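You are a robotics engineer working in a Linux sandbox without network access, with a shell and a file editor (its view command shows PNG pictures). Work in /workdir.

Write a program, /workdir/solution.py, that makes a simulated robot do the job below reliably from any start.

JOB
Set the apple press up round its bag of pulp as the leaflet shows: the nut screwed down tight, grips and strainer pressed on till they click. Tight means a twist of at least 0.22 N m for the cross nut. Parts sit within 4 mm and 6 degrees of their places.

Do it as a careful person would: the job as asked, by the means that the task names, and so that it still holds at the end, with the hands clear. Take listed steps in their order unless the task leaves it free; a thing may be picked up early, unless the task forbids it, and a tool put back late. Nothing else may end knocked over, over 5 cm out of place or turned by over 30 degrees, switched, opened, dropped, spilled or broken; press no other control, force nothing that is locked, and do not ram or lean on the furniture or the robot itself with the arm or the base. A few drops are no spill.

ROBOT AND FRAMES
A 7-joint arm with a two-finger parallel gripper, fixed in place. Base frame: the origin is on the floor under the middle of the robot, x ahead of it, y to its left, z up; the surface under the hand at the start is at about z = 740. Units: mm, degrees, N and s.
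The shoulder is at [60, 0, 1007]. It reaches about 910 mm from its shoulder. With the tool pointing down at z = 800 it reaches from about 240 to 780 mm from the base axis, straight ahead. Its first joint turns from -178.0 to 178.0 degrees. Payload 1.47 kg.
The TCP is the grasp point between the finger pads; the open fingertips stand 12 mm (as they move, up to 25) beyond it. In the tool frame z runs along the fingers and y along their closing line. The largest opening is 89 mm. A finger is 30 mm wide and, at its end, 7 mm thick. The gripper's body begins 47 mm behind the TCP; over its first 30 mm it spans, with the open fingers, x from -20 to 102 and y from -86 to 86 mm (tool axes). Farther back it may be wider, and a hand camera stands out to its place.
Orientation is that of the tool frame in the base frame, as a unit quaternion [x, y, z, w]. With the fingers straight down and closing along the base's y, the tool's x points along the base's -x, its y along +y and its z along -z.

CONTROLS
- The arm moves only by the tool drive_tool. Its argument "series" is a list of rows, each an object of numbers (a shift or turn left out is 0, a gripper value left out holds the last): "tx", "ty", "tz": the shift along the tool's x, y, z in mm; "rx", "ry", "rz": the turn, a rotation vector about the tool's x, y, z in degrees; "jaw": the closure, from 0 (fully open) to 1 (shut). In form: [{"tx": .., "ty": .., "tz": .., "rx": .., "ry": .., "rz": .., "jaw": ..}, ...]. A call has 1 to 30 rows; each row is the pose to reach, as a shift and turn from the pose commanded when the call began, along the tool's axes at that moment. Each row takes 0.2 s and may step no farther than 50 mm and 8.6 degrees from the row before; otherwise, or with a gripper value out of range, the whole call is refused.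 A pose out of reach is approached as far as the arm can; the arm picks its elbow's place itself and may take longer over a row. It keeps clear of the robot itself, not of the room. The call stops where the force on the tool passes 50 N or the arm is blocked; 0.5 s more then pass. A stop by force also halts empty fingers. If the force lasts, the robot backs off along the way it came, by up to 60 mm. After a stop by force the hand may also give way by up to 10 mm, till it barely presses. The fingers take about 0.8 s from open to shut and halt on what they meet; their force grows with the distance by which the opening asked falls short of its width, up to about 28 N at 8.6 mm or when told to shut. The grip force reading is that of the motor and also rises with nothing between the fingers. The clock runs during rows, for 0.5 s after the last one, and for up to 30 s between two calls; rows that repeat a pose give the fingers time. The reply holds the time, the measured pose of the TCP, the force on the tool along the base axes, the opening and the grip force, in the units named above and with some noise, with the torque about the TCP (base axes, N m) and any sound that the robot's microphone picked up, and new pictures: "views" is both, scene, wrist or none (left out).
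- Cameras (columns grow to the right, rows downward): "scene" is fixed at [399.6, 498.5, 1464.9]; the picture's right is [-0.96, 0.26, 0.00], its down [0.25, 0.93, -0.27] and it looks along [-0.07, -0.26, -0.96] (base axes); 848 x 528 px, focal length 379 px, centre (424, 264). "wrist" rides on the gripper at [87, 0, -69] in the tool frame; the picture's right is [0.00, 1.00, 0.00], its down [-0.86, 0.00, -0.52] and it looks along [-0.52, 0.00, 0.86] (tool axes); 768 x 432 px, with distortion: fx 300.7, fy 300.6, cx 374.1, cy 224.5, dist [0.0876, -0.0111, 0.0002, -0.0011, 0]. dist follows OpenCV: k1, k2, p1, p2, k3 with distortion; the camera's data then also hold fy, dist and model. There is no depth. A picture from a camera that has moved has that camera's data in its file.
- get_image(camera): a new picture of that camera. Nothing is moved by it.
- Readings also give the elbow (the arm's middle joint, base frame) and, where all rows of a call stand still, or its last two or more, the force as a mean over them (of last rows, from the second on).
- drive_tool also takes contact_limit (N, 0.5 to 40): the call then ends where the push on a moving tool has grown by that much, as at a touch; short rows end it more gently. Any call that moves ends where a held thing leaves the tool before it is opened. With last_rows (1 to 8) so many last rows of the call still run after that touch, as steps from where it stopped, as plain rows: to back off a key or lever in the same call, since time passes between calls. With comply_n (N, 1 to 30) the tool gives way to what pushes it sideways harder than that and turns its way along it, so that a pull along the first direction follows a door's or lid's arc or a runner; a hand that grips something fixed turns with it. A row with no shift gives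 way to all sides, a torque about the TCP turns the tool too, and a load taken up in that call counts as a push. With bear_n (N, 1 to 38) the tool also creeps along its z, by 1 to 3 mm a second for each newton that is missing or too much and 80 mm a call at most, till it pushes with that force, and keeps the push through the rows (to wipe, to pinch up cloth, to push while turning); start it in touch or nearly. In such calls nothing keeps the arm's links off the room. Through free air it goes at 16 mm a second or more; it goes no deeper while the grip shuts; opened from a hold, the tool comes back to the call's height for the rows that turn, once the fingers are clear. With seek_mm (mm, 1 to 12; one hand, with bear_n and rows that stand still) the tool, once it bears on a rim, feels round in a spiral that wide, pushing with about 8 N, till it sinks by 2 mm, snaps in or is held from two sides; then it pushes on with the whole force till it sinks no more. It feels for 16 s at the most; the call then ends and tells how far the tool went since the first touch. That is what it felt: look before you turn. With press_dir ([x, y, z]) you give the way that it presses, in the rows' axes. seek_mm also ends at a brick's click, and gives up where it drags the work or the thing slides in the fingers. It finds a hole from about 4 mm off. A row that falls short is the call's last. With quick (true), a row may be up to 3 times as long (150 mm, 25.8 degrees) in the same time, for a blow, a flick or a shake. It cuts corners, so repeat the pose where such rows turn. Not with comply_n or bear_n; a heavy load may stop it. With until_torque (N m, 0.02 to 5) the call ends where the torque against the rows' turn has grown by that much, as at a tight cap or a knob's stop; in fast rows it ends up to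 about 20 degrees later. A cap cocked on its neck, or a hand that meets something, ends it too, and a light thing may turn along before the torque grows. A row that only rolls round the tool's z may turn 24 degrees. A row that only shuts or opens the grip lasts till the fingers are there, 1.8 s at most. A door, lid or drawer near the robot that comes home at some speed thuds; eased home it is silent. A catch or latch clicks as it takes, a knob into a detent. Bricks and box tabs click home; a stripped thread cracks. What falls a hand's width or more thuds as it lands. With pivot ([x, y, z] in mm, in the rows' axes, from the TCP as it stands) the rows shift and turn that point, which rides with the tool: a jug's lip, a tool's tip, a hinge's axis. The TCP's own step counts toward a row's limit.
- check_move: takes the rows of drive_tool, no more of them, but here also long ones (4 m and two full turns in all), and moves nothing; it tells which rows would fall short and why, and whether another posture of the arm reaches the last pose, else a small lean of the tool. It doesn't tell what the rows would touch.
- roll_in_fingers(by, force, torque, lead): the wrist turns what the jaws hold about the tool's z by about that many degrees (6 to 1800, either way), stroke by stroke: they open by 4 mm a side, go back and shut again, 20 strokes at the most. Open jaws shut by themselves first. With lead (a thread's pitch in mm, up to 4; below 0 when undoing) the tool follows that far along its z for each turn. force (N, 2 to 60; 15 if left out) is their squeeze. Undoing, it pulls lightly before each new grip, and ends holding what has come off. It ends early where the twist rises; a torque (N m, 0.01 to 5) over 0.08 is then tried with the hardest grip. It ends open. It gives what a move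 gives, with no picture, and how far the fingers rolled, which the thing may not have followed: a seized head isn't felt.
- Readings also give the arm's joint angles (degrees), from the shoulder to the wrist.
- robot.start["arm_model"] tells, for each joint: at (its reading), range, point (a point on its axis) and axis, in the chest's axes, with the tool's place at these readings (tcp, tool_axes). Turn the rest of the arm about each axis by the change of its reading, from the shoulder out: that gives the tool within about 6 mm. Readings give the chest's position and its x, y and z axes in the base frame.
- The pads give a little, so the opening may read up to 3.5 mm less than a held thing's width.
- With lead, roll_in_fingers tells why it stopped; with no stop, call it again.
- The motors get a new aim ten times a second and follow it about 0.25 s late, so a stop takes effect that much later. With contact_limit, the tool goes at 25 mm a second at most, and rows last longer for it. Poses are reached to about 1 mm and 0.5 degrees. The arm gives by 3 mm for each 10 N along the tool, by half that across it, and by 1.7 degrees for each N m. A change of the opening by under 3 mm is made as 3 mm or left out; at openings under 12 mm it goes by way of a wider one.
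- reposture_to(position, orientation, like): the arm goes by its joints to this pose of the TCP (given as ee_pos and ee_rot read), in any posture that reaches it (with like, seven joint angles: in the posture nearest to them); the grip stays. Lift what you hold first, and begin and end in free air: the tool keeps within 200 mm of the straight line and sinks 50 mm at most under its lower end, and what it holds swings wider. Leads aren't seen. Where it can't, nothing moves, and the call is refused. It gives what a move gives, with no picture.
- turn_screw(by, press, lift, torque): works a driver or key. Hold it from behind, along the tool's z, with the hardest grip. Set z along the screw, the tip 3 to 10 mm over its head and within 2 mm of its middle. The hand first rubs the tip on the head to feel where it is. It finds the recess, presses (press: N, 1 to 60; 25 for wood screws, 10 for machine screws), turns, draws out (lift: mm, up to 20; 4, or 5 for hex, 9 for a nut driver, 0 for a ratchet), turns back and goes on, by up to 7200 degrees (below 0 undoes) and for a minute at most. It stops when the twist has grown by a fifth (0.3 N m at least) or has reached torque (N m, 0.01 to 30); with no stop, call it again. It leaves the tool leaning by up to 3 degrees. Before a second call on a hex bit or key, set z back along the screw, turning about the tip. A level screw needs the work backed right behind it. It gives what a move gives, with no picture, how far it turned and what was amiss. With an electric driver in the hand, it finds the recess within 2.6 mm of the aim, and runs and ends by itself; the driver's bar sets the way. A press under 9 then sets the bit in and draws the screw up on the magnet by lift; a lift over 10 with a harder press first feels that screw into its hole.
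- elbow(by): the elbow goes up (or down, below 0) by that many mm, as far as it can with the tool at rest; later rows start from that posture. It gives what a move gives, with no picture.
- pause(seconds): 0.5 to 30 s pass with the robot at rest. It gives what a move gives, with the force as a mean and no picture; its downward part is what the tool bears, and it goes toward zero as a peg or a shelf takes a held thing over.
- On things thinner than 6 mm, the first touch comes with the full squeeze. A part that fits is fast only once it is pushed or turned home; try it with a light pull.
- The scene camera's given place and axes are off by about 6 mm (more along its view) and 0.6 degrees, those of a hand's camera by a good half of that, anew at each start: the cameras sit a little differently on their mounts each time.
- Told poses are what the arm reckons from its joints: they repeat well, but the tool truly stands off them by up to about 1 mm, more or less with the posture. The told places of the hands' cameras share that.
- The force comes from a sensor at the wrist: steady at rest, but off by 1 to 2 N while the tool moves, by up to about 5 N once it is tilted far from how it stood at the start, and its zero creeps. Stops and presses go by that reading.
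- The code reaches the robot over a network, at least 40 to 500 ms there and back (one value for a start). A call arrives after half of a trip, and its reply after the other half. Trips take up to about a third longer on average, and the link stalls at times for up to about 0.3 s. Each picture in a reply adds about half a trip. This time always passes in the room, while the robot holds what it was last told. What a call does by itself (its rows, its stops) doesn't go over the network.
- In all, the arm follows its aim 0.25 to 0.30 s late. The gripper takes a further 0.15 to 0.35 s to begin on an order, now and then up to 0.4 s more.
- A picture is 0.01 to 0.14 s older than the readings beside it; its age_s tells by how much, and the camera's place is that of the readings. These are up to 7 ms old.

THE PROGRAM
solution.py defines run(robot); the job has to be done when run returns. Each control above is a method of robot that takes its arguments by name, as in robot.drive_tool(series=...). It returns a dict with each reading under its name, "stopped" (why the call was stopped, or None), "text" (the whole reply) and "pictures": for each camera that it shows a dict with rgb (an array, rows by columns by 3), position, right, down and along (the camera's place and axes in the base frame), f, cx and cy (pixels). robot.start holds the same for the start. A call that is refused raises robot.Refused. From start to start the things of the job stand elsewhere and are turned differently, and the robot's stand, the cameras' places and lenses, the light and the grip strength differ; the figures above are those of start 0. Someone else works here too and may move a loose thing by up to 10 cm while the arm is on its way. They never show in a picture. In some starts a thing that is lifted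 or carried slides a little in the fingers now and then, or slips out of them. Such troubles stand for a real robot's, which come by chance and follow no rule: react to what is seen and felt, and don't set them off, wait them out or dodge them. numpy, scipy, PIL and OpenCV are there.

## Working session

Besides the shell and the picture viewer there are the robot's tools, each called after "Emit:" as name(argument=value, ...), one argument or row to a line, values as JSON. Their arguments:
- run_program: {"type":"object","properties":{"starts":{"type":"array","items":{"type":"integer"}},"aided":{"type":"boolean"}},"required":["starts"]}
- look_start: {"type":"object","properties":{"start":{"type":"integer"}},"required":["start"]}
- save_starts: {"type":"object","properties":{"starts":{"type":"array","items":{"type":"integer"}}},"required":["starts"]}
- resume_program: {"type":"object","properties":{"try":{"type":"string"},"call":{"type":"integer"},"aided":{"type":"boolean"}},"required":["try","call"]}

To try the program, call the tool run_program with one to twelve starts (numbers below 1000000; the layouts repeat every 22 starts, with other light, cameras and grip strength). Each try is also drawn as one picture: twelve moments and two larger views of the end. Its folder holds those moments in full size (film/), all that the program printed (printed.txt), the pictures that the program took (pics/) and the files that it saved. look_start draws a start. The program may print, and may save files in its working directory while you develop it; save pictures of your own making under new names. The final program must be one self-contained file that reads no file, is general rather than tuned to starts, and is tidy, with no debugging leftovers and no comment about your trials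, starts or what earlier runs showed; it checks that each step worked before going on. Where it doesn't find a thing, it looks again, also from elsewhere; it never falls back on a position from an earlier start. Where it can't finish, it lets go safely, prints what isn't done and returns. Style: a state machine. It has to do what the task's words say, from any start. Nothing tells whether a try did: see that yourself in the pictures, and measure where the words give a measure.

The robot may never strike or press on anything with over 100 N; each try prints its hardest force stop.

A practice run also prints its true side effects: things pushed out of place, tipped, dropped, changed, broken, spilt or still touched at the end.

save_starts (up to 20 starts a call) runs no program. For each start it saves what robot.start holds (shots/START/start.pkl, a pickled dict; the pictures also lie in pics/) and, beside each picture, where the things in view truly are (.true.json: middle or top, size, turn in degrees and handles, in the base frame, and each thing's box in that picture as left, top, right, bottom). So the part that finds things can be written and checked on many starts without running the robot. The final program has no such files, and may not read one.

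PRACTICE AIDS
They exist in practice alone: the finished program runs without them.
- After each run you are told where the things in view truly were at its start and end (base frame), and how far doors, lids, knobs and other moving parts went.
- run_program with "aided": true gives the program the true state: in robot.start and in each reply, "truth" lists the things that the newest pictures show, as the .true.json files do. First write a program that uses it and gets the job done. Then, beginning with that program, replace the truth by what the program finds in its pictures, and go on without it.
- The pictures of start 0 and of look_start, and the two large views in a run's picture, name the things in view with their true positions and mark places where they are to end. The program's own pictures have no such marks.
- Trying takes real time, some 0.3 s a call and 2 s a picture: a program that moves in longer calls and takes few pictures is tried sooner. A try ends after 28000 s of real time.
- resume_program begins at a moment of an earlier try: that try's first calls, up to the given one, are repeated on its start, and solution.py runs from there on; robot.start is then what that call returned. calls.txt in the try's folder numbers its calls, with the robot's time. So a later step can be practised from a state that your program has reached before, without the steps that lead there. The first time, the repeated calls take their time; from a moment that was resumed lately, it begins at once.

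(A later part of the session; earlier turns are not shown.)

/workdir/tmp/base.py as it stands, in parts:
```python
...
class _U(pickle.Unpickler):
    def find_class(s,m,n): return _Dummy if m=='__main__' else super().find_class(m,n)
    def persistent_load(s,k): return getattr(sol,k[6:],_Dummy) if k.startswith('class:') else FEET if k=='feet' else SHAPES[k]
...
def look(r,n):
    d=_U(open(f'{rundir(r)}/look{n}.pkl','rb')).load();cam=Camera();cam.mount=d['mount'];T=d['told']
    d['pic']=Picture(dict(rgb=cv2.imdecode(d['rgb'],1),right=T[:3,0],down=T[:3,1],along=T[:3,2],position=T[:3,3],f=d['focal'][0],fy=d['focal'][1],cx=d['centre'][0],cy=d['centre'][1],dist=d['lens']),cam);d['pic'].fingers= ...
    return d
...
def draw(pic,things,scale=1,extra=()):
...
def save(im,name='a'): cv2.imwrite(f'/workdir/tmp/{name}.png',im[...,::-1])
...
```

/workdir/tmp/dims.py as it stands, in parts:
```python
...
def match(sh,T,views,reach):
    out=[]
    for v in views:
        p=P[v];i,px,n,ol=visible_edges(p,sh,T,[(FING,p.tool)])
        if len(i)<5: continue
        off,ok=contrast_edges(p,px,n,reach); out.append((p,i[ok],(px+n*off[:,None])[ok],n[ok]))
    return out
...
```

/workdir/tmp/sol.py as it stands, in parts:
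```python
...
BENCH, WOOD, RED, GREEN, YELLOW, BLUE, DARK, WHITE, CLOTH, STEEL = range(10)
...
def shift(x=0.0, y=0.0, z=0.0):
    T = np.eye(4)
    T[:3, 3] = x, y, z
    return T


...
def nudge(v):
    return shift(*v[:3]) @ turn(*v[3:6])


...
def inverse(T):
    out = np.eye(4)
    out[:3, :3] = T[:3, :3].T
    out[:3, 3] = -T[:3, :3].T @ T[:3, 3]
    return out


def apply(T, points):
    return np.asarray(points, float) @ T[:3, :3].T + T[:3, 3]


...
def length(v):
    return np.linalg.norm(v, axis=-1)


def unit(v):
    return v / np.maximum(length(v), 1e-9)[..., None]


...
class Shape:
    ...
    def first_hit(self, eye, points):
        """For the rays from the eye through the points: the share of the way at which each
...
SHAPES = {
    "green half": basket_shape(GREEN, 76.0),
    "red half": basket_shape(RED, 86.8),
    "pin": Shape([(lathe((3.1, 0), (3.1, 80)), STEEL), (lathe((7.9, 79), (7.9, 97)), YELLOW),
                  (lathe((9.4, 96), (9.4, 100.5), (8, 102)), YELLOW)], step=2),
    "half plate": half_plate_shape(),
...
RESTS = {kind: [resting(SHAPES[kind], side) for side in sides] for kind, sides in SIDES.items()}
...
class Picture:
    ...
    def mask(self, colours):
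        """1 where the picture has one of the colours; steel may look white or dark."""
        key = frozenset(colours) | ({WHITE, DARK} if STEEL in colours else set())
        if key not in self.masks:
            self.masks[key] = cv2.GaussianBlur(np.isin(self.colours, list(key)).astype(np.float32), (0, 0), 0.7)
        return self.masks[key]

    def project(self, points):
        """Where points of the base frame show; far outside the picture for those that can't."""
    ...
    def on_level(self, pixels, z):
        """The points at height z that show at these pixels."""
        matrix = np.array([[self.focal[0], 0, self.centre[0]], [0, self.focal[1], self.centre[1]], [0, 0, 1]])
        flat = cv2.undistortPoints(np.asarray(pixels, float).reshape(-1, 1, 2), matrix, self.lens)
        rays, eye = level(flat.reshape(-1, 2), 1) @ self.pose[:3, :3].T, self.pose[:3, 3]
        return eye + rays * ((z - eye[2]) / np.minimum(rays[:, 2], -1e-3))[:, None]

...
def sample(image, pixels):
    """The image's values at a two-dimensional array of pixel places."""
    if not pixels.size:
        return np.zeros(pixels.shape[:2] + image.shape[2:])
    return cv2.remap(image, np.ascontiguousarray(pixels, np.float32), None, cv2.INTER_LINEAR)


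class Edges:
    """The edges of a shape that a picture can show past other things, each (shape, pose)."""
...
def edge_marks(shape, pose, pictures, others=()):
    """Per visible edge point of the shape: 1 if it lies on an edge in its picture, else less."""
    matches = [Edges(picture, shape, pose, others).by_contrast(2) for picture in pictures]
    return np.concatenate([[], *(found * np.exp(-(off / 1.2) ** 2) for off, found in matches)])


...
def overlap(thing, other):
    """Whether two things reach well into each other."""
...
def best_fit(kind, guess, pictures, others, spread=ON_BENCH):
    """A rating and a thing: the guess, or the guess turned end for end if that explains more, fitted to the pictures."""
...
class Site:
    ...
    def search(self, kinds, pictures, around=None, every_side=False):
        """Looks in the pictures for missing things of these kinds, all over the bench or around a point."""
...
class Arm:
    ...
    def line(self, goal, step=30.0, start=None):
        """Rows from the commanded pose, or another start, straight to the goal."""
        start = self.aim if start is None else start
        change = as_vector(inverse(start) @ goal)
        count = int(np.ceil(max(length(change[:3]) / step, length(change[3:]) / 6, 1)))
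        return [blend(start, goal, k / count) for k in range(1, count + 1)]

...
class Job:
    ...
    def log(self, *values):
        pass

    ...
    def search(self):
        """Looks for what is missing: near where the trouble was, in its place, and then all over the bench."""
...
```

View /workdir/tmp/a.png

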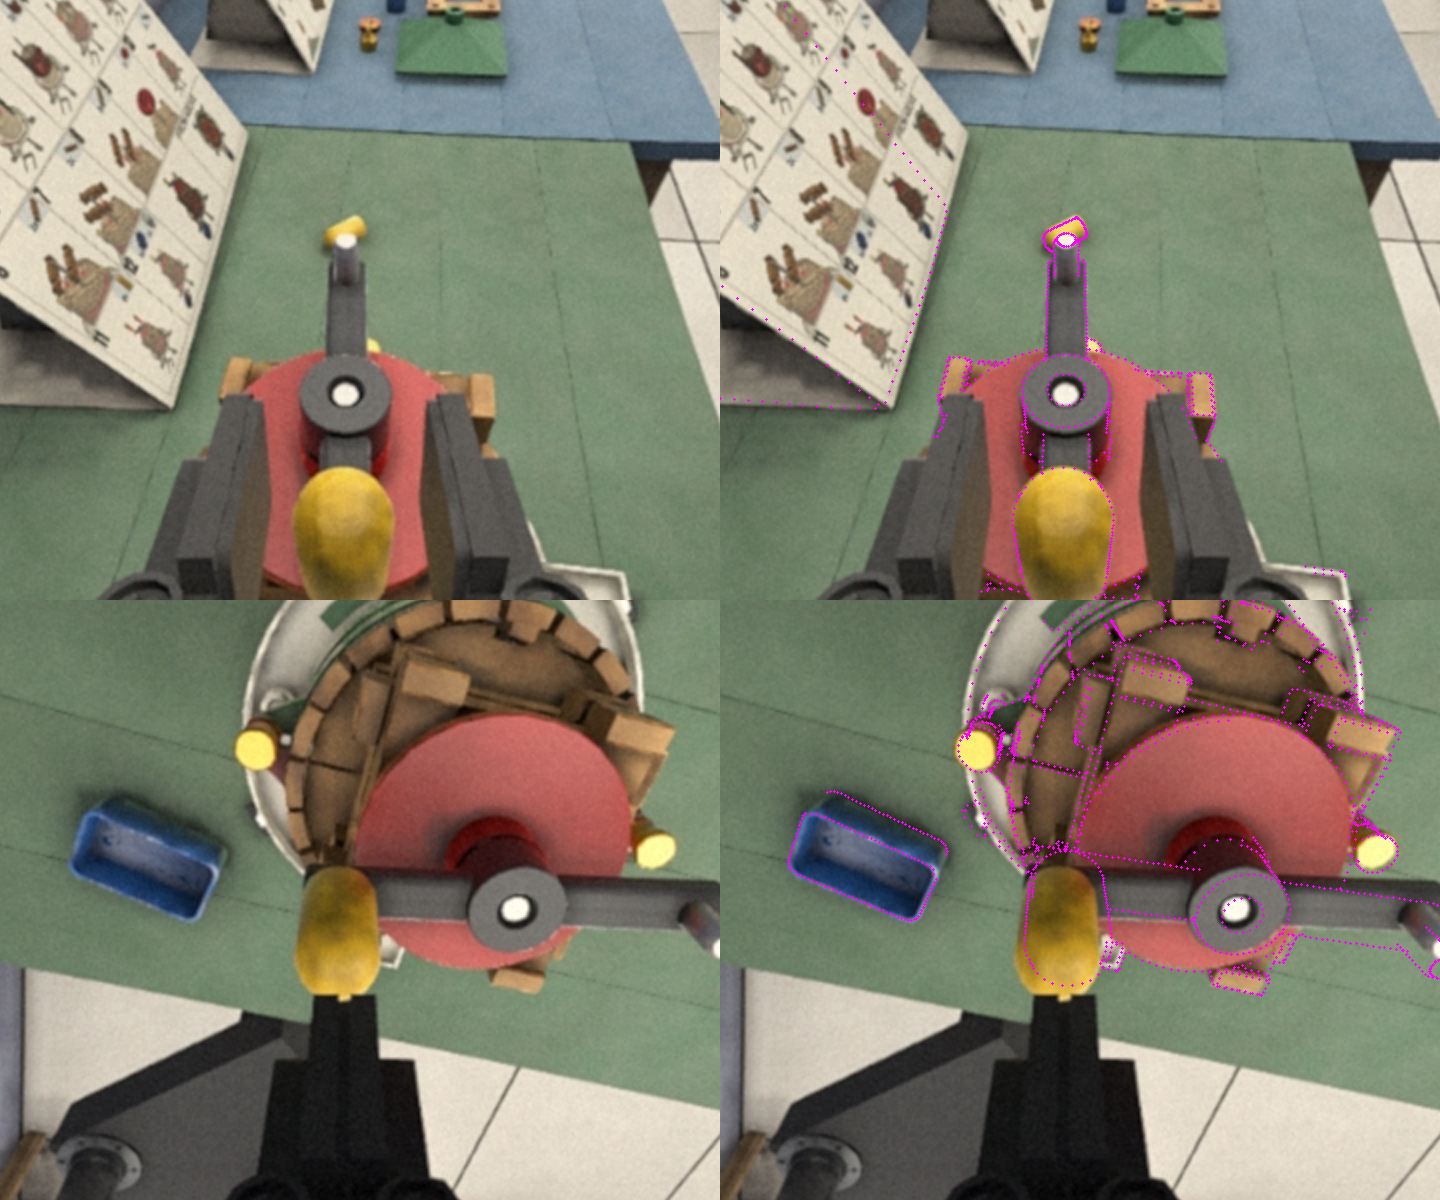

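```bash
cd /workdir && cat > tmp/dr.py <<'E'
import sys,glob,re,os
# list drops
for pre in sys.argv[1:]:
  for d in sorted(glob.glob(f'/workdir/runs/{pre}*')):
    if not os.path.exists(d+'/log.txt'): continue
    L=open(d+'/log.txt').read().split('\n');st='';plan='';n=0
    for i,l in enumerate(L):
        m=re.match(r'([a-z_]+) #(\d+)',l)
        if m: st,n=m.group(1),int(m.group(2))
        if l.startswith('   plan '): plan=l
        if 'TROUBLE it left' in l:
            k=re.match(r'\s+plan (.*?) (fit it|shift it|tip|let it)',plan);p0=re.search(r'\[.*?\]',plan).group(0)
            nx=[x for x in L[i:i+400] if x.startswith('   plan ') or x.startswith('   searched')][:2]
            nx=' '.join(re.sub(r'(\]) \[.*',r'\1',x.strip()) for x in nx)
            print(os.path.basename(d)[:3],os.path.basename(d)[9:],n,st,k.group(1),k.group(2),p0,'->',nx.replace('searched []','')[:110])
E
python3 tmp/dr.py 026 027 032
```

```text
027 73 192 lift block fit it [574.1 39.5 751.5] ->  plan block fit it 3.65 [760.2 16.4 751.8]
027 73 264 lift block fit it [483.4 63.2 751.3] ->  plan block fit it 3.55 [424.6 122.3 751.1]
027 78 226 carry block fit it [676.6 -73.0 752.8] ->  plan block fit it 3.74 [508.4 96.6 752.7]
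027 79 552 lift thrust plate fit it [690.4 29.5 753.0] ->  plan thrust plate fit it 0.51 [690.2 30.3 752.9]
027 80 565 carry strainer fit it [445.1 433.4 790.6] ->  plan strainer shift it on the bench 0.69 [448.6 324.3 751.9]
027 84 67 lift red half fit it [459.9 173.9 791.9] ->  plan red half fit it 1.57 [470.5 159.3 793.3]
027 86 122 carry pin fit it [553.9 534.2 795.1] ->  plan pin fit it 4.78 [537.6 369.7 746.0]
027 86 303 carry half plate fit it [481.8 -111.1 757.7] ->  plan half plate fit it 2.55 [470.1 -105.9 757.7]
032 73 40 lift green half fit it [373.7 609.4 792.0] ->  plan green half shift it on the bench 3.99 [462.0 601.9 786.3]
032 78 71 carry red half fit it [214.0 525.9 793.1] ->  plan red half shift it on the bench 5.81 [409.3 726.0 786.1]
032 78 216 carry half plate fit it [649.1 165.0 758.0] ->  plan half plate fit it 2.53 [273.5 494.4 758.1]
032 78 242 carry half plate fit it [273.5 494.4 758.1] -> searched [('half plate', 1)] plan half plate fit it 4.80 [673.5 315.4 758.4]
032 78 286 carry half plate fit it [673.5 315.4 758.4] -> searched [('half plate', 2)] searched [('half plate', 1)]
032 79 106 carry pin fit it [80.8 693.6 795.4] -> searched [('pin', 1)] plan pin fit it 1.94 [119.4 732.4 795.4]
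032 86 247 lift block fit it [334.5 -181.2 751.9] ->  plan block fit it 3.62 [341.3 -300.9 751.7]
032 86 523 carry grip fit it [583.0 -269.4 751.6] ->  plan grip fit it 2.93 [486.7 -249.0 751.7]
032 86 588 carry dish fit it [318.8 363.7 761.9] ->  plan dish fit it 6.13 [392.1 159.5 789.5]
032 89 71 carry red half fit it [198.8 532.9 792.2] ->  plan red half fit it 10.45 [181.0 234.4 785.7]
032 90 290 carry block fit it [402.1 -567.5 751.4] ->  plan block fit it 3.52 [327.8 -102.3 751.4]
032 90 358 lift thrust plate fit it [524.3 -460.8 752.3] ->  plan thrust plate fit it 0.58 [523.9 -460.7 752.5]
032 90 501 lift grip fit it [327.9 -551.0 751.2] ->  plan grip fit it 2.95 [270.4 -401.7 751.1]
032 92 151 lift half plate fit it [439.3 -324.5 757.3] ->  plan half plate fit it 3.05 [566.2 -327.9 757.1]
032 92 271 lift block fit it [347.8 -287.8 751.0] ->  plan block fit it 3.78 [364.0 -482.6 750.9]
032 93 216 lift block fit it [337.0 -534.3 752.1] ->  plan block fit it 3.37 [339.2 -538.3 751.7]
032 93 519 lift grip fit it [498.7 -486.8 751.7] ->  plan grip fit it 4.31 [539.7 -503.1 751.5]
032 94 287 lift block fit it [324.8 -253.4 751.6] ->  plan block fit it 3.58 [348.2 -190.2 751.2]
032 94 363 lift block fit it [328.1 -105.7 751.9] ->  plan block let it topple 7.81 [319.4 -65.9 750.7]
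```

```bash
cd /workdir && ./lg 032_start89 68 130 230; ./lg 032_start73 38 130 230 | head -40; ls runs/032_start89/film
```

```text
lift #68: | lifted 13.90 [0.1 0.0 -2.2] [-0.04 0.05 0.00] | look 71 | hold 0.59 0 [0.06 0.44 0.96 -0.10 -0.06 -0.08]
carry #71: | drive_tool.heard: thud | STOP drive_tool: stopped in row 7: the held thing left the tool | TROUBLE it left the fingers
search #75: | look 78 | look 82 | look 86 | look 91 | look 94 | look 97 | look 100 | look 103 | searched []
plan #103: | plan red half fit it 10.45 [181.0 234.4 785.7] [58.9 54.3 99.1] [-0.64 -0.77]
approach #103: | look 106 | seen 0.30 [0.7 2.2 -0.1]
search #106: | look 110 | look 114 | look 118 | look 123 | look 126 | look 129 | look 132 | look 135 | searched []

lift #40: | STOP drive_tool: stopped in row 8: the held thing left the tool | TROUBLE it left the fingers
search #45: | look 49 | look 53 | look 57 | searched []
plan #57: | plan green half shift it on the bench 3.99 [462.0 601.9 786.3] [24.8 76.8 102.8] [0.98 -0.17]
approach #57: | look 61 | seen 0.43 [-0.09 0.04 0.41]
grasp #61: | grasp 10.40 8.80 [-1.1 -1.0 0.2 0.1 -0.1 -0.0] [0.40 -0.40 0.20]
lift #65: | lifted 10.40 [0.4 -0.6 -1.5] [0.18 0.23 0.02] | look 68 | hold 0.47 0.03 [1.4 -0.9 0.4 2.5 -7.0 -1.3]
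carry #68: | TROUBLE it has slid too far in the fingers
line_up #73: | look 74 | hold 0.54 0.03 [2.6 -0.2 2.8 0.9 -11.5 -0.6] | look 78 | hold 0.57 0.03 [4.1 0.5 3.3 1.1 -12.6 -0.1] | TROUBLE it has slid too far in the fingers
search #87: | look 91 | look 95 | look 99 | searched []
plan #99: | plan green half shift it on the bench 4.73 [455.4 608.1 785.4] [24.8 76.8 102.8] [-0.98 -0.17]
approach #99: | look 103 | seen 0.59 [0.78 0.04 -0.03]
grasp #103: | grasp 8.60 8.80 [0.7 -0.4 1.1 -0.6 -0.4 0.1] [0.70 -0.60 0.40]
lift #108: | lifted 8.60 [0.5 -0.5 -1.9] [0.17 0.25 0.01] | look 111 | hold 0.34 0.06 [4.6 -0.3 2.3 -1.5 4.4 -1.5]
line_up #114: | look 115 | hold 0.48 0.06 [-0.4 -0.6 4.9 -2.1 9.2 -1.6] | TROUBLE it has slid too far in the fingers
line_up #120: | look 121 | hold 0.58 0.03 [-4.1 -0.8 7.7 -1.6 10.8 -0.6] | look 125 | hold 0.64 0.03 [-6.4 -1.0 9.5 -1.4 11.7 -0.3] | look 127 | hold 0.65 0.03 [-7.4 -1.2 10.4 -1.4 12.2 -0.2]
lower #128: | lowered 0 -2.98 False [0.00 0.00]
00_0s.png
01_17s.png
02_59s.png
03_108s.png
04_136s.png
05_170s.png
06_233s.png
07_303s.png
08_403s.png
09_497s.png
10_695s.png
11_846s.png
```

```bash
cd /workdir/tmp && python3 - <<'E'
from base import *
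ims=[]
for r,n in (('032_start89',106),('032_start89',110),('032_start73',61),('032_start73',103)):
    d=look(r,n);site=d['site'];pic=d['pic']
    things=[(sh,d['drift']@T) for sh,T in site.things(d['held'])]
    ims.append(np.hstack([draw(pic,[],1),draw(pic,things,1)]))
save(np.vstack(ims))
E
```

```text
(no output)
```

View /workdir/tmp/a.png

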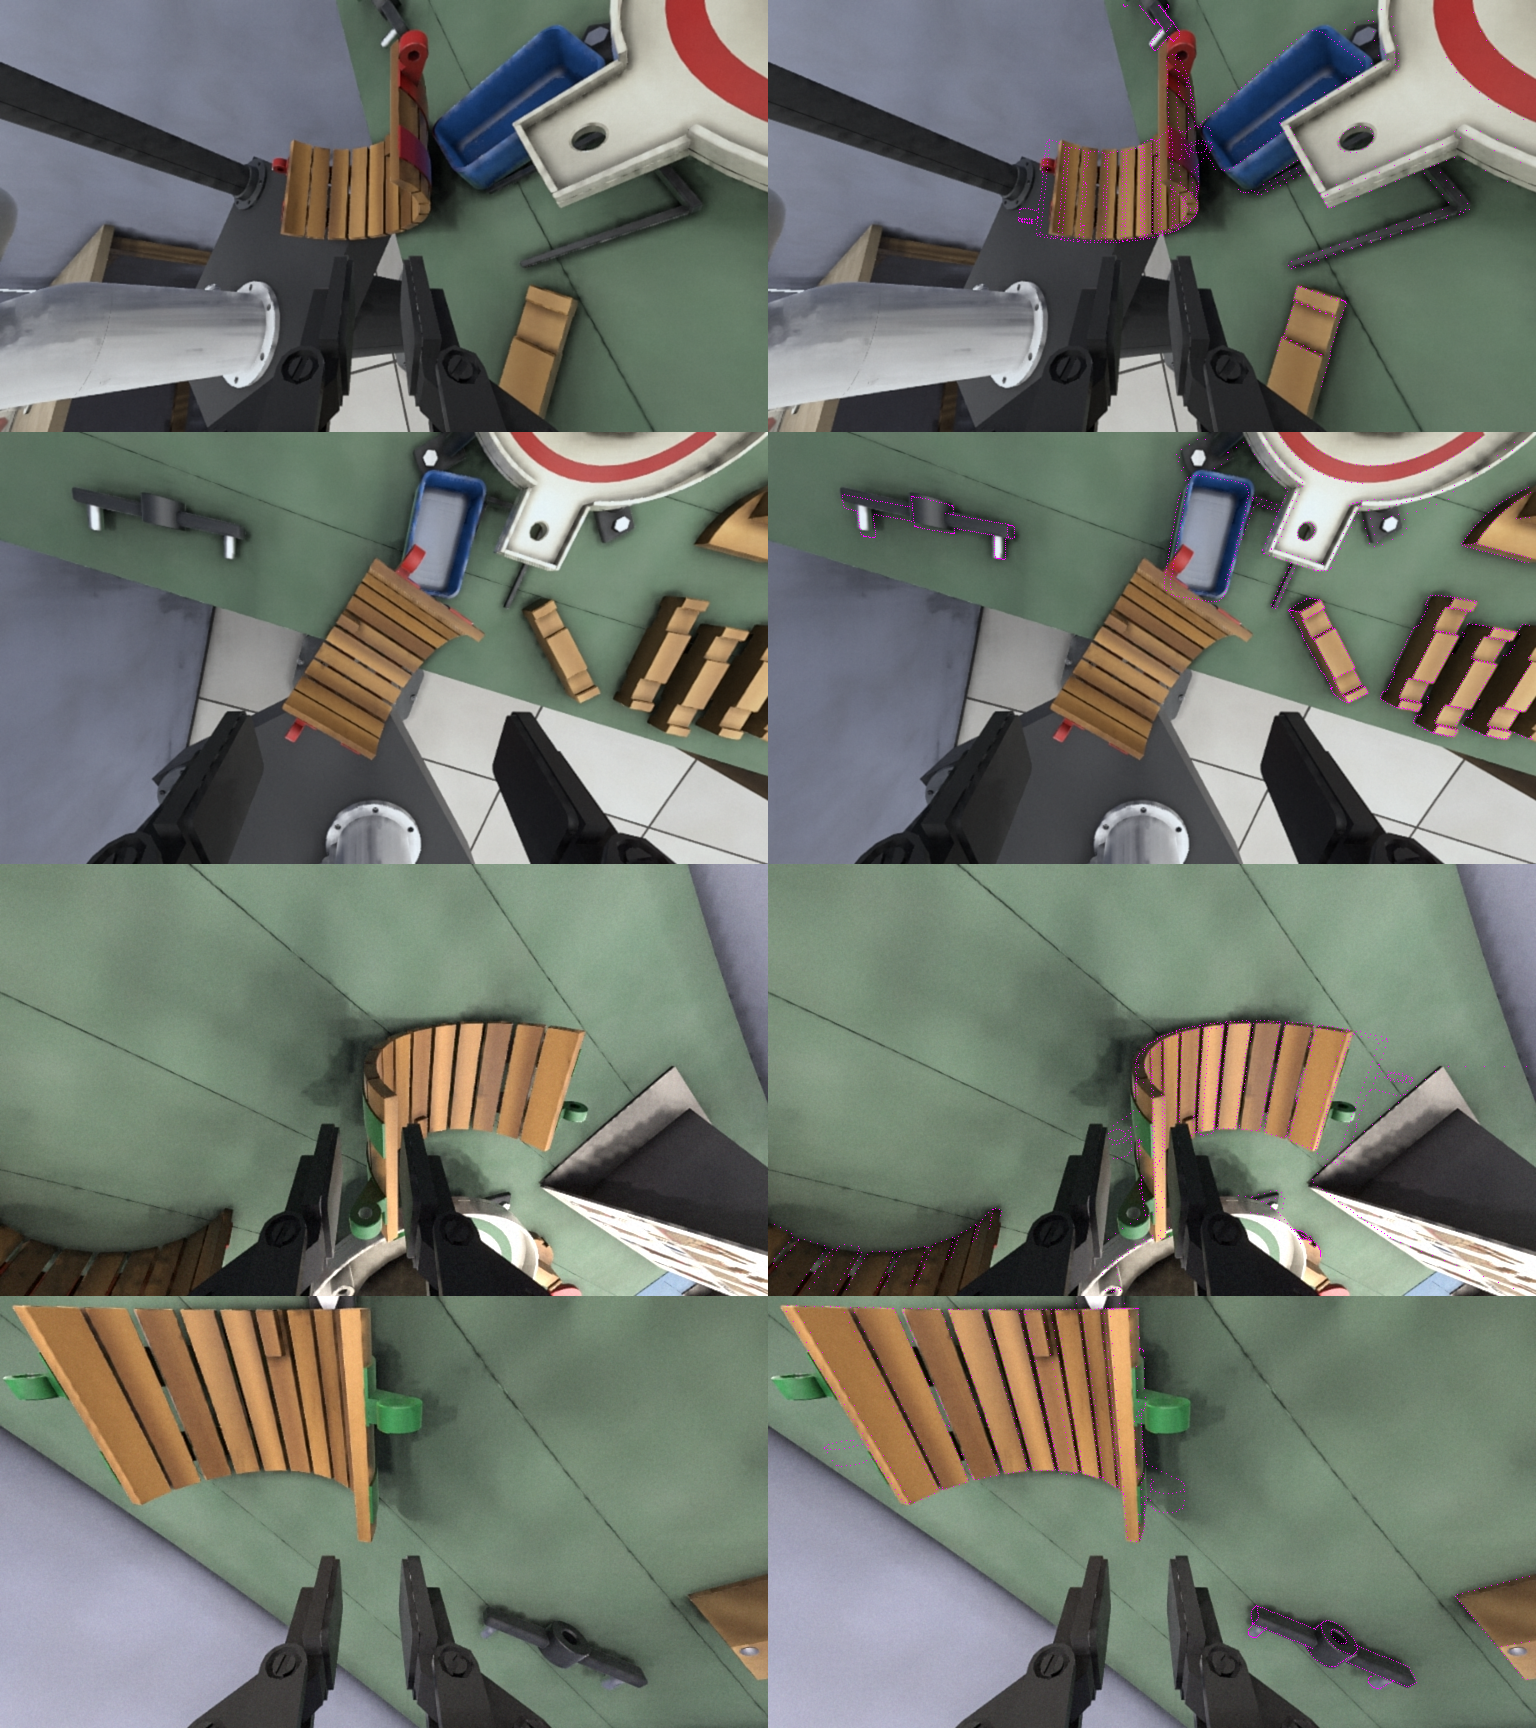

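```bash
cd /workdir && cp -r src keep/src_032 && cat > tmp/hunt.py <<'E'
from base import *

def poses_of(vectors):
    """nudge() for many vectors at once."""
    poses = np.tile(np.eye(4), (len(vectors), 1, 1))
    poses[:, :3, :3], poses[:, :3, 3] = Rotation.from_rotvec(vectors[:, 3:], degrees=True).as_matrix(), vectors[:, :3]
    return poses


class News:
    """What a picture shows that the known things don't account for."""

    def __init__(self, picture, known, floor):
        self.picture, eye = picture, picture.pose[:3, 3]
        grid = np.dstack(np.meshgrid(*[np.arange(1, size, 3) for size in picture.size]))
        ends = picture.on_level(grid, floor)
        share, colours = np.ones(len(ends)), np.full(len(ends), BENCH)
        known = [*known, *picture.fingers]
        for shape, pose in known:
            origin, targets = apply(inverse(pose), eye), apply(inverse(pose), ends)
            near = np.flatnonzero(length(np.cross(unit(targets - origin), shape.middle - origin)) < shape.radius)
            if len(near):
                met, colour = shape.first_hit(origin, targets[near])
                nearer = met < share[near]
                share[near[nearer]], colours[near[nearer]] = met[nearer], colour[nearer]

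        def enlarged(values):
            return cv2.resize(np.float32(values).reshape(grid.shape[:2]), tuple(picture.size), interpolation=cv2.INTER_NEAREST)
        self.heights, self.colours = enlarged(eye[2] + share * (floor - eye[2])), enlarged(colours)
        smooth = cv2.GaussianBlur(picture.rgb, (0, 0), 0.8)
        slopes = cv2.Sobel(smooth, -1, 1, 0, scale=1 / 8) + 1j * cv2.Sobel(smooth, -1, 0, 1, scale=1 / 8)
        edges = (slopes ** 2).sum(2)
        edges = edges / (np.abs(edges) + 60)
        old = np.zeros(edges.shape, np.uint8)
        for thing in known:
            seen = Edges(picture, *thing, [other for other in known if other is not thing])
            for pixel, normal in zip(seen.pixels, seen.normals):
                along = 3 * normal[::-1] * [1, -1]
                cv2.line(old, tuple(np.int32(pixel + 0.5 - along)), tuple(np.int32(pixel + 0.5 + along)), 1, 3)
        edges *= 1 - 0.85 * old
        self.edges = np.float32(np.dstack([edges.real, edges.imag]))

    def layers(self, palette, blur):
        """Per pixel: a vote for a thing of these colours, the new edges by their doubled angle, and the known height."""
        match = self.picture.mask(palette)
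        alike = list(palette) + [WHITE, DARK] * (STEEL in palette)
        old = cv2.dilate(np.isin(self.colours, alike).astype(np.float32), np.ones((5, 5), np.uint8))
        odd = np.float32(self.picture.colours != self.colours)
        votes = match * (1 - 0.9 * old) - (1 - match) * (1 - 0.6 * odd)
        return np.dstack([cv2.GaussianBlur(np.dstack([votes, self.edges * np.sqrt(blur)]), (0, 0), blur), self.heights]).astype(np.float32)


class Hunt:
    """Seeks a part that may lie any way, on anything, by trying many poses and improving the best."""
    ROUNDS = ((1200, 9, 3.0), (600, 7, 3.0), (300, 5, 2.5), (200, 4, 2.0), (120, 3, 2.0), (80, 2, 1.5), (60, 1.5, 1.5), (60, 1, 1.2))
    EDGE=1.5
    def __init__(self, kind, news):
        self.kind, self.shape, self.news, self.random = kind, SHAPES[kind], news, np.random.default_rng(0)
        shape = self.shape
        odds = 1 + 2.0 * shape.sharp
        self.index = self.random.choice(len(odds), min(110,len(odds)), False, odds / odds.sum())
        self.blurred = {}

    def read(self, news, blur, points):
        if (news, blur) not in self.blurred:
            self.blurred[news, blur] = news.layers(self.shape.palette, blur)
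        pixels = news.picture.project(points)
        values = sample(self.blurred[news, blur], pixels)
        return pixels, values[..., :3] * (values[..., 3:] < points[..., 2:] + 6)

    def merits(self, poses, blur):
        shape, index = self.shape, self.index
        turns = poses[:, :3, :3].transpose(0, 2, 1)
        points = (shape.points[index] - unit(shape.normals[index].sum(1))) @ turns + poses[:, None, :3, 3]
        coloured, total = np.isin(shape.colours[index], [*shape.palette, -1]), 0
        for news in self.news:
            pixels, values = self.read(news, blur, points)
            along = unit(news.picture.project(points + shape.tangents[index] @ turns) - pixels) @ [1, 1j]
            eyes = unit((news.picture.pose[:3, 3] - points.mean(1))[:, None] @ poses[:, :3, :3])[:, 0]
            facing = np.einsum("mkj,nj->knm", shape.normals[index], eyes)
            shown = (facing.max(0) > np.where(shape.sharp[index], 0, -0.4)) & (shape.sharp[index] | (facing.min(0) < 0.4))
            edges = -(values[..., 1] * (along ** 2).real + values[..., 2] * (along ** 2).imag)
            total = total + (values[..., 0] * coloured).sum(1) / coloured.sum() + self.EDGE * (edges * shown).sum(1) / (shown.sum(1) + 5)
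        return total / len(self.news)

    def guesses(self, low, high, count):
        shape, random = self.shape, self.random
        spots = random.uniform(low, high, (600, 500, 3))
        votes = sum(self.read(news, 1.5, spots)[1][..., 0] for news in self.news).ravel()
        spots = spots.reshape(-1, 3)[np.argsort(-votes - random.gumbel(0, 0.3, len(votes)))[:1500]]
        poses = np.tile(np.eye(4), (12000, 1, 1))
        poses[:, :3, :3] = Rotation.from_quat(random.normal(size=(12000, 4))).as_matrix()
        rests = np.array(RESTS[self.kind])[random.integers(len(RESTS[self.kind]), size=6000)]
        poses[::2] = poses_of(random.uniform(-1, 1, (6000, 6)) * [0, 0, 0, 0, 0, 180]) @ rests
        anchors = random.choice(shape.points[np.isin(shape.colours, shape.palette)], len(poses))
        poses[:, :3, 3] = random.choice(spots, len(poses)) - (poses[:, :3, :3] @ anchors[..., None])[..., 0]
        merits = self.merits(poses, 3.0)
        for keep, size, blur in self.ROUNDS:
            poses = poses[np.argsort(-merits)[:keep]]
            steps = random.normal(size=(keep * 10, 6)) * size * random.uniform(0.2, 1, (keep * 10, 1)) * np.repeat([1, 100 / shape.radius], 3)
            steps[::10] = 0
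            young = np.repeat(poses, 10, 0) @ shift(*shape.middle) @ poses_of(steps) @ shift(*-shape.middle)
            merits = self.merits(young, blur).reshape(keep, 10)
            poses, merits = young[10 * np.arange(keep) + merits.argmax(1)], merits.max(1)
        chosen = []
        self.m=[]
        for k in np.argsort(-merits):
            pose=poses[k]
            if len(chosen) < count and all(length(apply(pose - other, shape.corners)).max() > 8 for other in chosen):
                chosen.append(pose);self.m.append(merits[k])
        return chosen

ANYHOW=np.array([5.,5,5,6,6,6])
def hunt(kind,pictures,known,around,floor,n=14,verbose=True):
    t=time.time();news=[News(p,known,floor) for p in pictures];t1=time.time()
    H=Hunt(kind,news);G=H.guesses(np.r_[around[:2]-260,floor],np.r_[around[:2]+260,floor+300],n);t2=time.time()
    out=[]
    for g,m in zip(G,H.m):
        r,th=best_fit(kind,g,pictures,known,ANYHOW)
        out.append((r,edge_marks(*th,pictures,known).sum(),m,H.merits(th.pose[None],1.2)[0],th,g))
    if verbose:
        print('t',t1-t,t2-t1,time.time()-t2)
        for r,e,m,m2,th,g in out: print('  %.2f %4.0f m %.2f %.2f'%(r,e,m,m2),th.centre,th.pose[2,:3],th.pose[:2,2],any(overlap(th,o) for o in known))
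    return out,news
def case(r,ns,kind):
    ds=[look(r,n) for n in ns];site=ds[0]['site']
    return [d['pic'] for d in ds],site
if __name__=='__main__':
    r,kind=sys.argv[1:3];pics,site=case(r,[int(x) for x in sys.argv[3].split(',')],kind)
    around=np.array([float(x) for x in sys.argv[4].split(',')])
    known=site.things()
    out,news=hunt(kind,pics,known,around,site.bench_z)
    best=max(out,key=lambda o:o[0]**2*o[1])[4]
    ims=[]
    for p,nw in zip(pics,news):
        L=nw.layers(best.shape.palette,1.5)
        v=np.dstack([(L[...,0]+1)*127,np.hypot(L[...,1],L[...,2])*400,np.zeros(L.shape[:2])]).clip(0,255).astype(np.uint8)
        ims.append(np.hstack([draw(p,[best]),v]))
    save(np.vstack(ims[:3]))
E
cd tmp; export OMP_NUM_THREADS=1; python3 hunt.py 032_start89 "red half" 110,114,118 181,234; python3 hunt.py 032_start73 "green half" 49,53,57 374,609; cd ..; ./lg 032_start78 240 330 200; ./lg 032_start79 104 140 200
```

```text
t 1.0334904193878174 5.241896152496338 5.0862627029418945
  0.71 1914 m 1.05 1.47 [187.23 238.95 786.8 ] [-0.98 -0.2   0.  ] [-0.49  0.87] False
  0.50 1545 m 1.03 1.14 [177.6  233.55 785.98] [-1.    0.08  0.  ] [-0.49  0.87] False
  0.50 1547 m 1.00 1.14 [177.62 233.55 786.02] [-1.    0.08  0.  ] [-0.49  0.87] False
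  0.59 1722 m 0.99 1.13 [187.18 238.99 786.74] [-0.98  0.2  -0.  ] [ 0.49 -0.87] False
  0.50 1545 m 0.98 1.14 [177.6  233.56 786.04] [-1.    0.08  0.  ] [-0.49  0.87] False
  0.71 1914 m 0.97 1.47 [187.23 238.96 786.81] [-0.98 -0.2   0.  ] [-0.49  0.87] False
  0.49 1510 m 0.94 1.00 [177.59 233.52 785.97] [-1.   -0.08 -0.  ] [ 0.49 -0.87] False
  0.50 1541 m 0.94 1.14 [177.59 233.54 785.98] [-1.    0.08  0.  ] [-0.49  0.87] False
  0.59 1723 m 0.93 1.13 [187.18 238.99 786.73] [-0.98  0.2  -0.  ] [ 0.49 -0.87] False
  0.50 1546 m 0.93 1.14 [177.6  233.56 786.01] [-1.    0.08  0.  ] [-0.49  0.87] False
  0.50 1549 m 0.92 1.14 [177.6  233.57 786.  ] [-1.    0.08  0.  ] [-0.49  0.87] False
  0.71 1914 m 0.91 1.47 [187.23 238.94 786.78] [-0.98 -0.2   0.  ] [-0.49  0.87] False
  0.50 1547 m 0.91 1.14 [177.62 233.53 785.98] [-1.    0.08  0.  ] [-0.49  0.87] False
  0.71 1913 m 0.90 1.47 [187.21 238.95 786.77] [-0.98 -0.2   0.  ] [-0.49  0.87] False
t 0.9150004386901855 5.096795558929443 5.027792692184448
  0.69 1759 m 1.25 1.38 [450.31 602.54 786.74] [-0.96 -0.28  0.01] [-0.03 -1.  ] False
  0.69 1758 m 1.21 1.38 [450.31 602.56 786.76] [-0.96 -0.28  0.01] [-0.03 -1.  ] False
  0.69 1758 m 1.04 1.38 [450.31 602.54 786.69] [-0.96 -0.28  0.01] [-0.03 -1.  ] False
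  0.59 1596 m 0.93 1.03 [450.33 602.53 786.6 ] [-0.96  0.28 -0.01] [0.03 1.  ] False
  0.27  897 m 0.87 0.97 [440.74 615.39 795.98] [-0.8   0.55 -0.25] [0.05 0.97] False
  0.22  520 m 0.86 0.90 [456.68 602.67 811.32] [-0.56 -0.83 -0.01] [-0.06 -1.  ] False
  0.45 1368 m 0.86 0.78 [472.93 601.81 787.16] [-0.97  0.25  0.01] [-0.03 -1.  ] False
  0.29  648 m 0.85 0.80 [467.03 592.96 810.57] [-0.7  -0.7  -0.14] [-0.03 -0.99] False
  0.26  547 m 0.85 0.91 [437.84 610.33 797.18] [-0.78  0.61 -0.16] [0.03 0.99] False
  0.16  556 m 0.85 0.87 [455.46 619.73 777.7 ] [ 0.71 -0.13 -0.69] [ 0.   -0.73] False
  0.18  404 m 0.85 0.78 [461.79 610.2  813.67] [-0.51  0.85 -0.13] [0.03 0.99] False
  0.57 1505 m 0.85 1.29 [450.03 600.47 787.6 ] [-0.96 -0.29 -0.04] [-0.01 -1.  ] False
  0.16  519 m 0.84 0.81 [451.67 621.22 777.31] [ 0.72 -0.21 -0.66] [-0.03 -0.75] False
  0.39  835 m 0.84 0.95 [438.73 600.8  794.52] [-0.8   0.59  0.04] [0.02 1.  ] False

carry #242: | drive_tool.heard: thud | STOP drive_tool: stopped in row 13: the held thing left the tool | TROUBLE it left the fingers
search #248: | look 252 | look 255 | look 258 | look 262 | look 265 | look 268 | look 271 | look 274 | searched [('half plate', 1)]
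plan #274: | plan half plate fit it 4.80 [673.5 315.4 758.4] [38.0 14.6 23.2] [0.34 -0.94]
approach #274: | look 277 | seen 0.80 [0.37 -0.32 0.06]
grasp #277: | grasp 22.00 22.00 [0.23 -0.04 0.31 0.18 -0.20 0.14] [-1.3 0.5 -0.3]
lift #283: | lifted 22.00 [-0.8 0.0 -1.1] [0.05 -0.10 0.02] | look 286 | hold 0.81 0 [0.47 0.05 0.38 -0.08 0.09 -0.07]
carry #286: | drive_tool.heard: thud | STOP drive_tool: stopped in row 13: the held thing left the tool | TROUBLE it left the fingers
search #292: | look 296 | look 299 | look 302 | look 306 | look 309 | look 312 | look 315 | look 318 | searched [('half plate', 2)]
plan #318: | TROUBLE it isn't in view
search #320: | look 324 | look 327 | look 330 | look 333 | look 336 | searched [('half plate', 1)]

carry #106: | reposture_to.heard: thud | STOP reposture_to: the held thing left the tool | TROUBLE it left the fingers
search #111: | look 114 | look 118 | look 122 | look 127 | look 130 | look 133 | look 136 | look 139 | searched [('pin', 1)]
plan #139: | plan pin fit it 1.94 [119.4 732.4 795.4] [-4.1 -4.1 85.8] [0.17 -0.98]
approach #139: | look 142 | seen 0.66 [0.77 0.27 -0.01]
```

View /workdir/tmp/a.png

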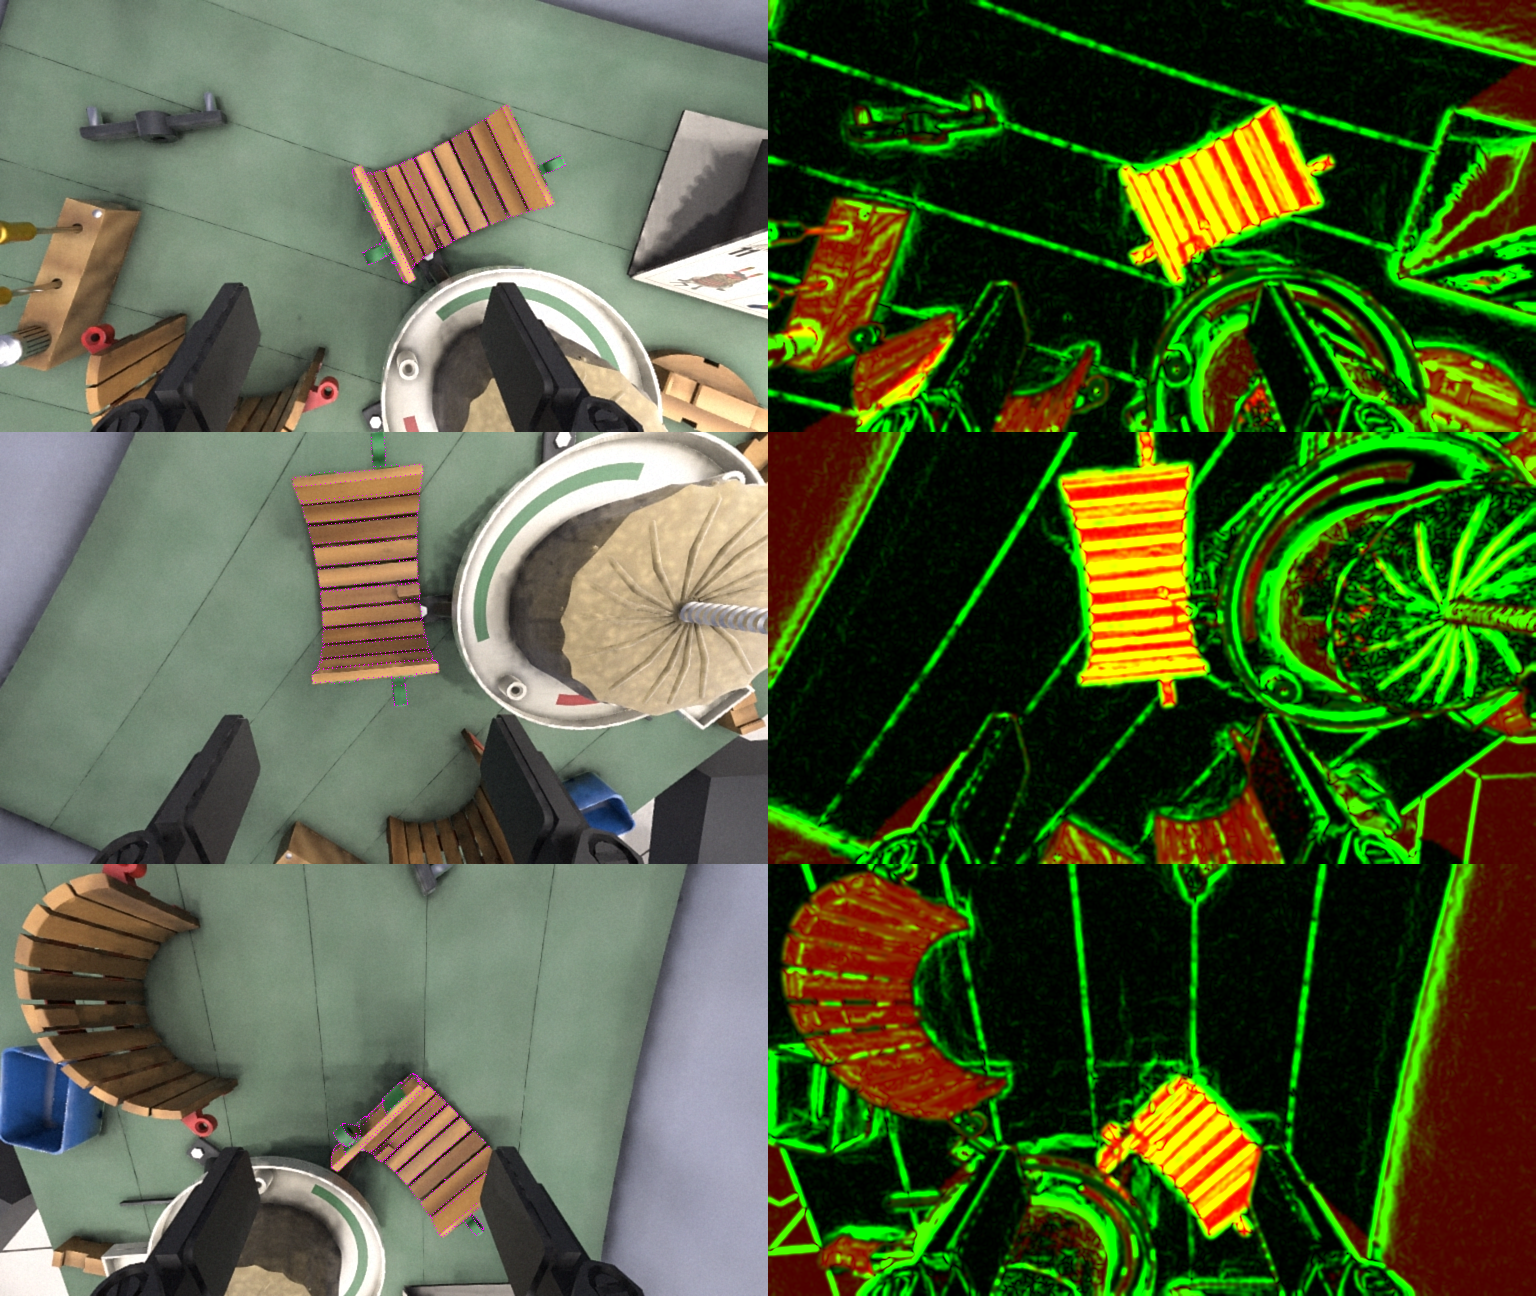

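```bash
cd /workdir/tmp; export OMP_NUM_THREADS=1; python3 - <<'E'
from base import *
for r,ns in (('032_start78',(252,255,258,296,299,302)),('032_start79',(114,118,122))):
    for n in ns:
        d=look(r,n);p=d['pic'];print(r,n,p.pose[:3,3],p.on_level([p.centre],760))
E
python3 hunt.py 032_start79 "pin" 114,118,122 150,450 | head -8; cp a.png b.png;  python3 hunt.py 032_start78 "half plate" 252,255,258 440,400 | head -8;
```

```text
032_start78 252 [ 519.73  450.51 1215.14] [[517.35 446.54 760.  ]]
032_start78 255 [ 475.47  467.48 1211.4 ] [[533.83 435.63 760.  ]]
032_start78 258 [ 535.49  402.96 1211.89] [[508.88 461.55 760.  ]]
032_start78 296 [ 520.94  449.62 1214.75] [[518.29 444.48 760.  ]]
032_start78 299 [ 477.41  467.49 1211.79] [[533.3  439.26 760.  ]]
032_start78 302 [ 536.33  401.56 1212.25] [[512.91 462.98 760.  ]]
032_start79 114 [ 283.87  495.49 1097.39] [[282.43 489.47 760.  ]]
032_start79 118 [ 456.09  484.54 1050.2 ] [[277.4  498.65 760.  ]]
032_start79 122 [ 162.44  617.31 1051.79] [[290.26 493.43 760.  ]]
t 1.4688808917999268 4.84166955947876 1.35186767578125
  0.69  141 m 0.90 0.74 [178.71 345.94 744.79] [-0.58  0.8   0.14] [0.99 0.05] False
  0.74  151 m 0.81 0.66 [177.97 347.85 746.86] [-0.98  0.2   0.07] [ 1.   -0.01] False
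  0.64  130 m 0.80 0.68 [177.46 343.14 741.79] [-0.93  0.3   0.21] [0.97 0.12] False
  0.59  140 m 0.79 0.70 [179.44 357.12 759.68] [-0.32  0.92 -0.22] [ 0.96 -0.2 ] False
  0.72  147 m 0.77 0.80 [178.16 348.54 748.03] [-0.67 -0.74  0.09] [ 1.   -0.01] False
  0.61  120 m 0.74 0.65 [179.32 341.08 739.57] [-0.34 -0.88  0.33] [0.93 0.18] False
  0.63  121 m 0.72 0.69 [178.77 343.2  745.73] [-0.88  0.46  0.13] [0.99 0.11] False
t 1.1287918090820312 5.0681798458099365 3.6856706142425537
  0.07  187 m 1.07 1.01 [487.04 401.05 957.09] [-0.41  0.84  0.34] [-0.02 -0.94] False
  0.06  199 m 1.05 0.85 [484.48 416.83 947.58] [-0.4   0.92 -0.02] [0.85 0.53] True
  0.62  429 m 1.05 1.01 [465.84 362.06 912.25] [ 0.02  0.   -1.  ] [-0.    0.02] False
  0.09  222 m 1.04 0.82 [513.5  420.51 960.59] [-0.17  0.87  0.47] [0.88 0.02] True
  0.09  159 m 1.01 0.85 [506.08 426.08 969.53] [-0.05  1.   -0.04] [0.97 0.25] False
  0.13  228 m 1.00 0.62 [513.48 449.08 962.87] [-0.19  0.97  0.16] [0.63 0.76] False
  0.08  226 m 1.00 0.82 [515.72 414.14 960.14] [-0.08  0.88  0.47] [ 0.82 -0.32] True
```

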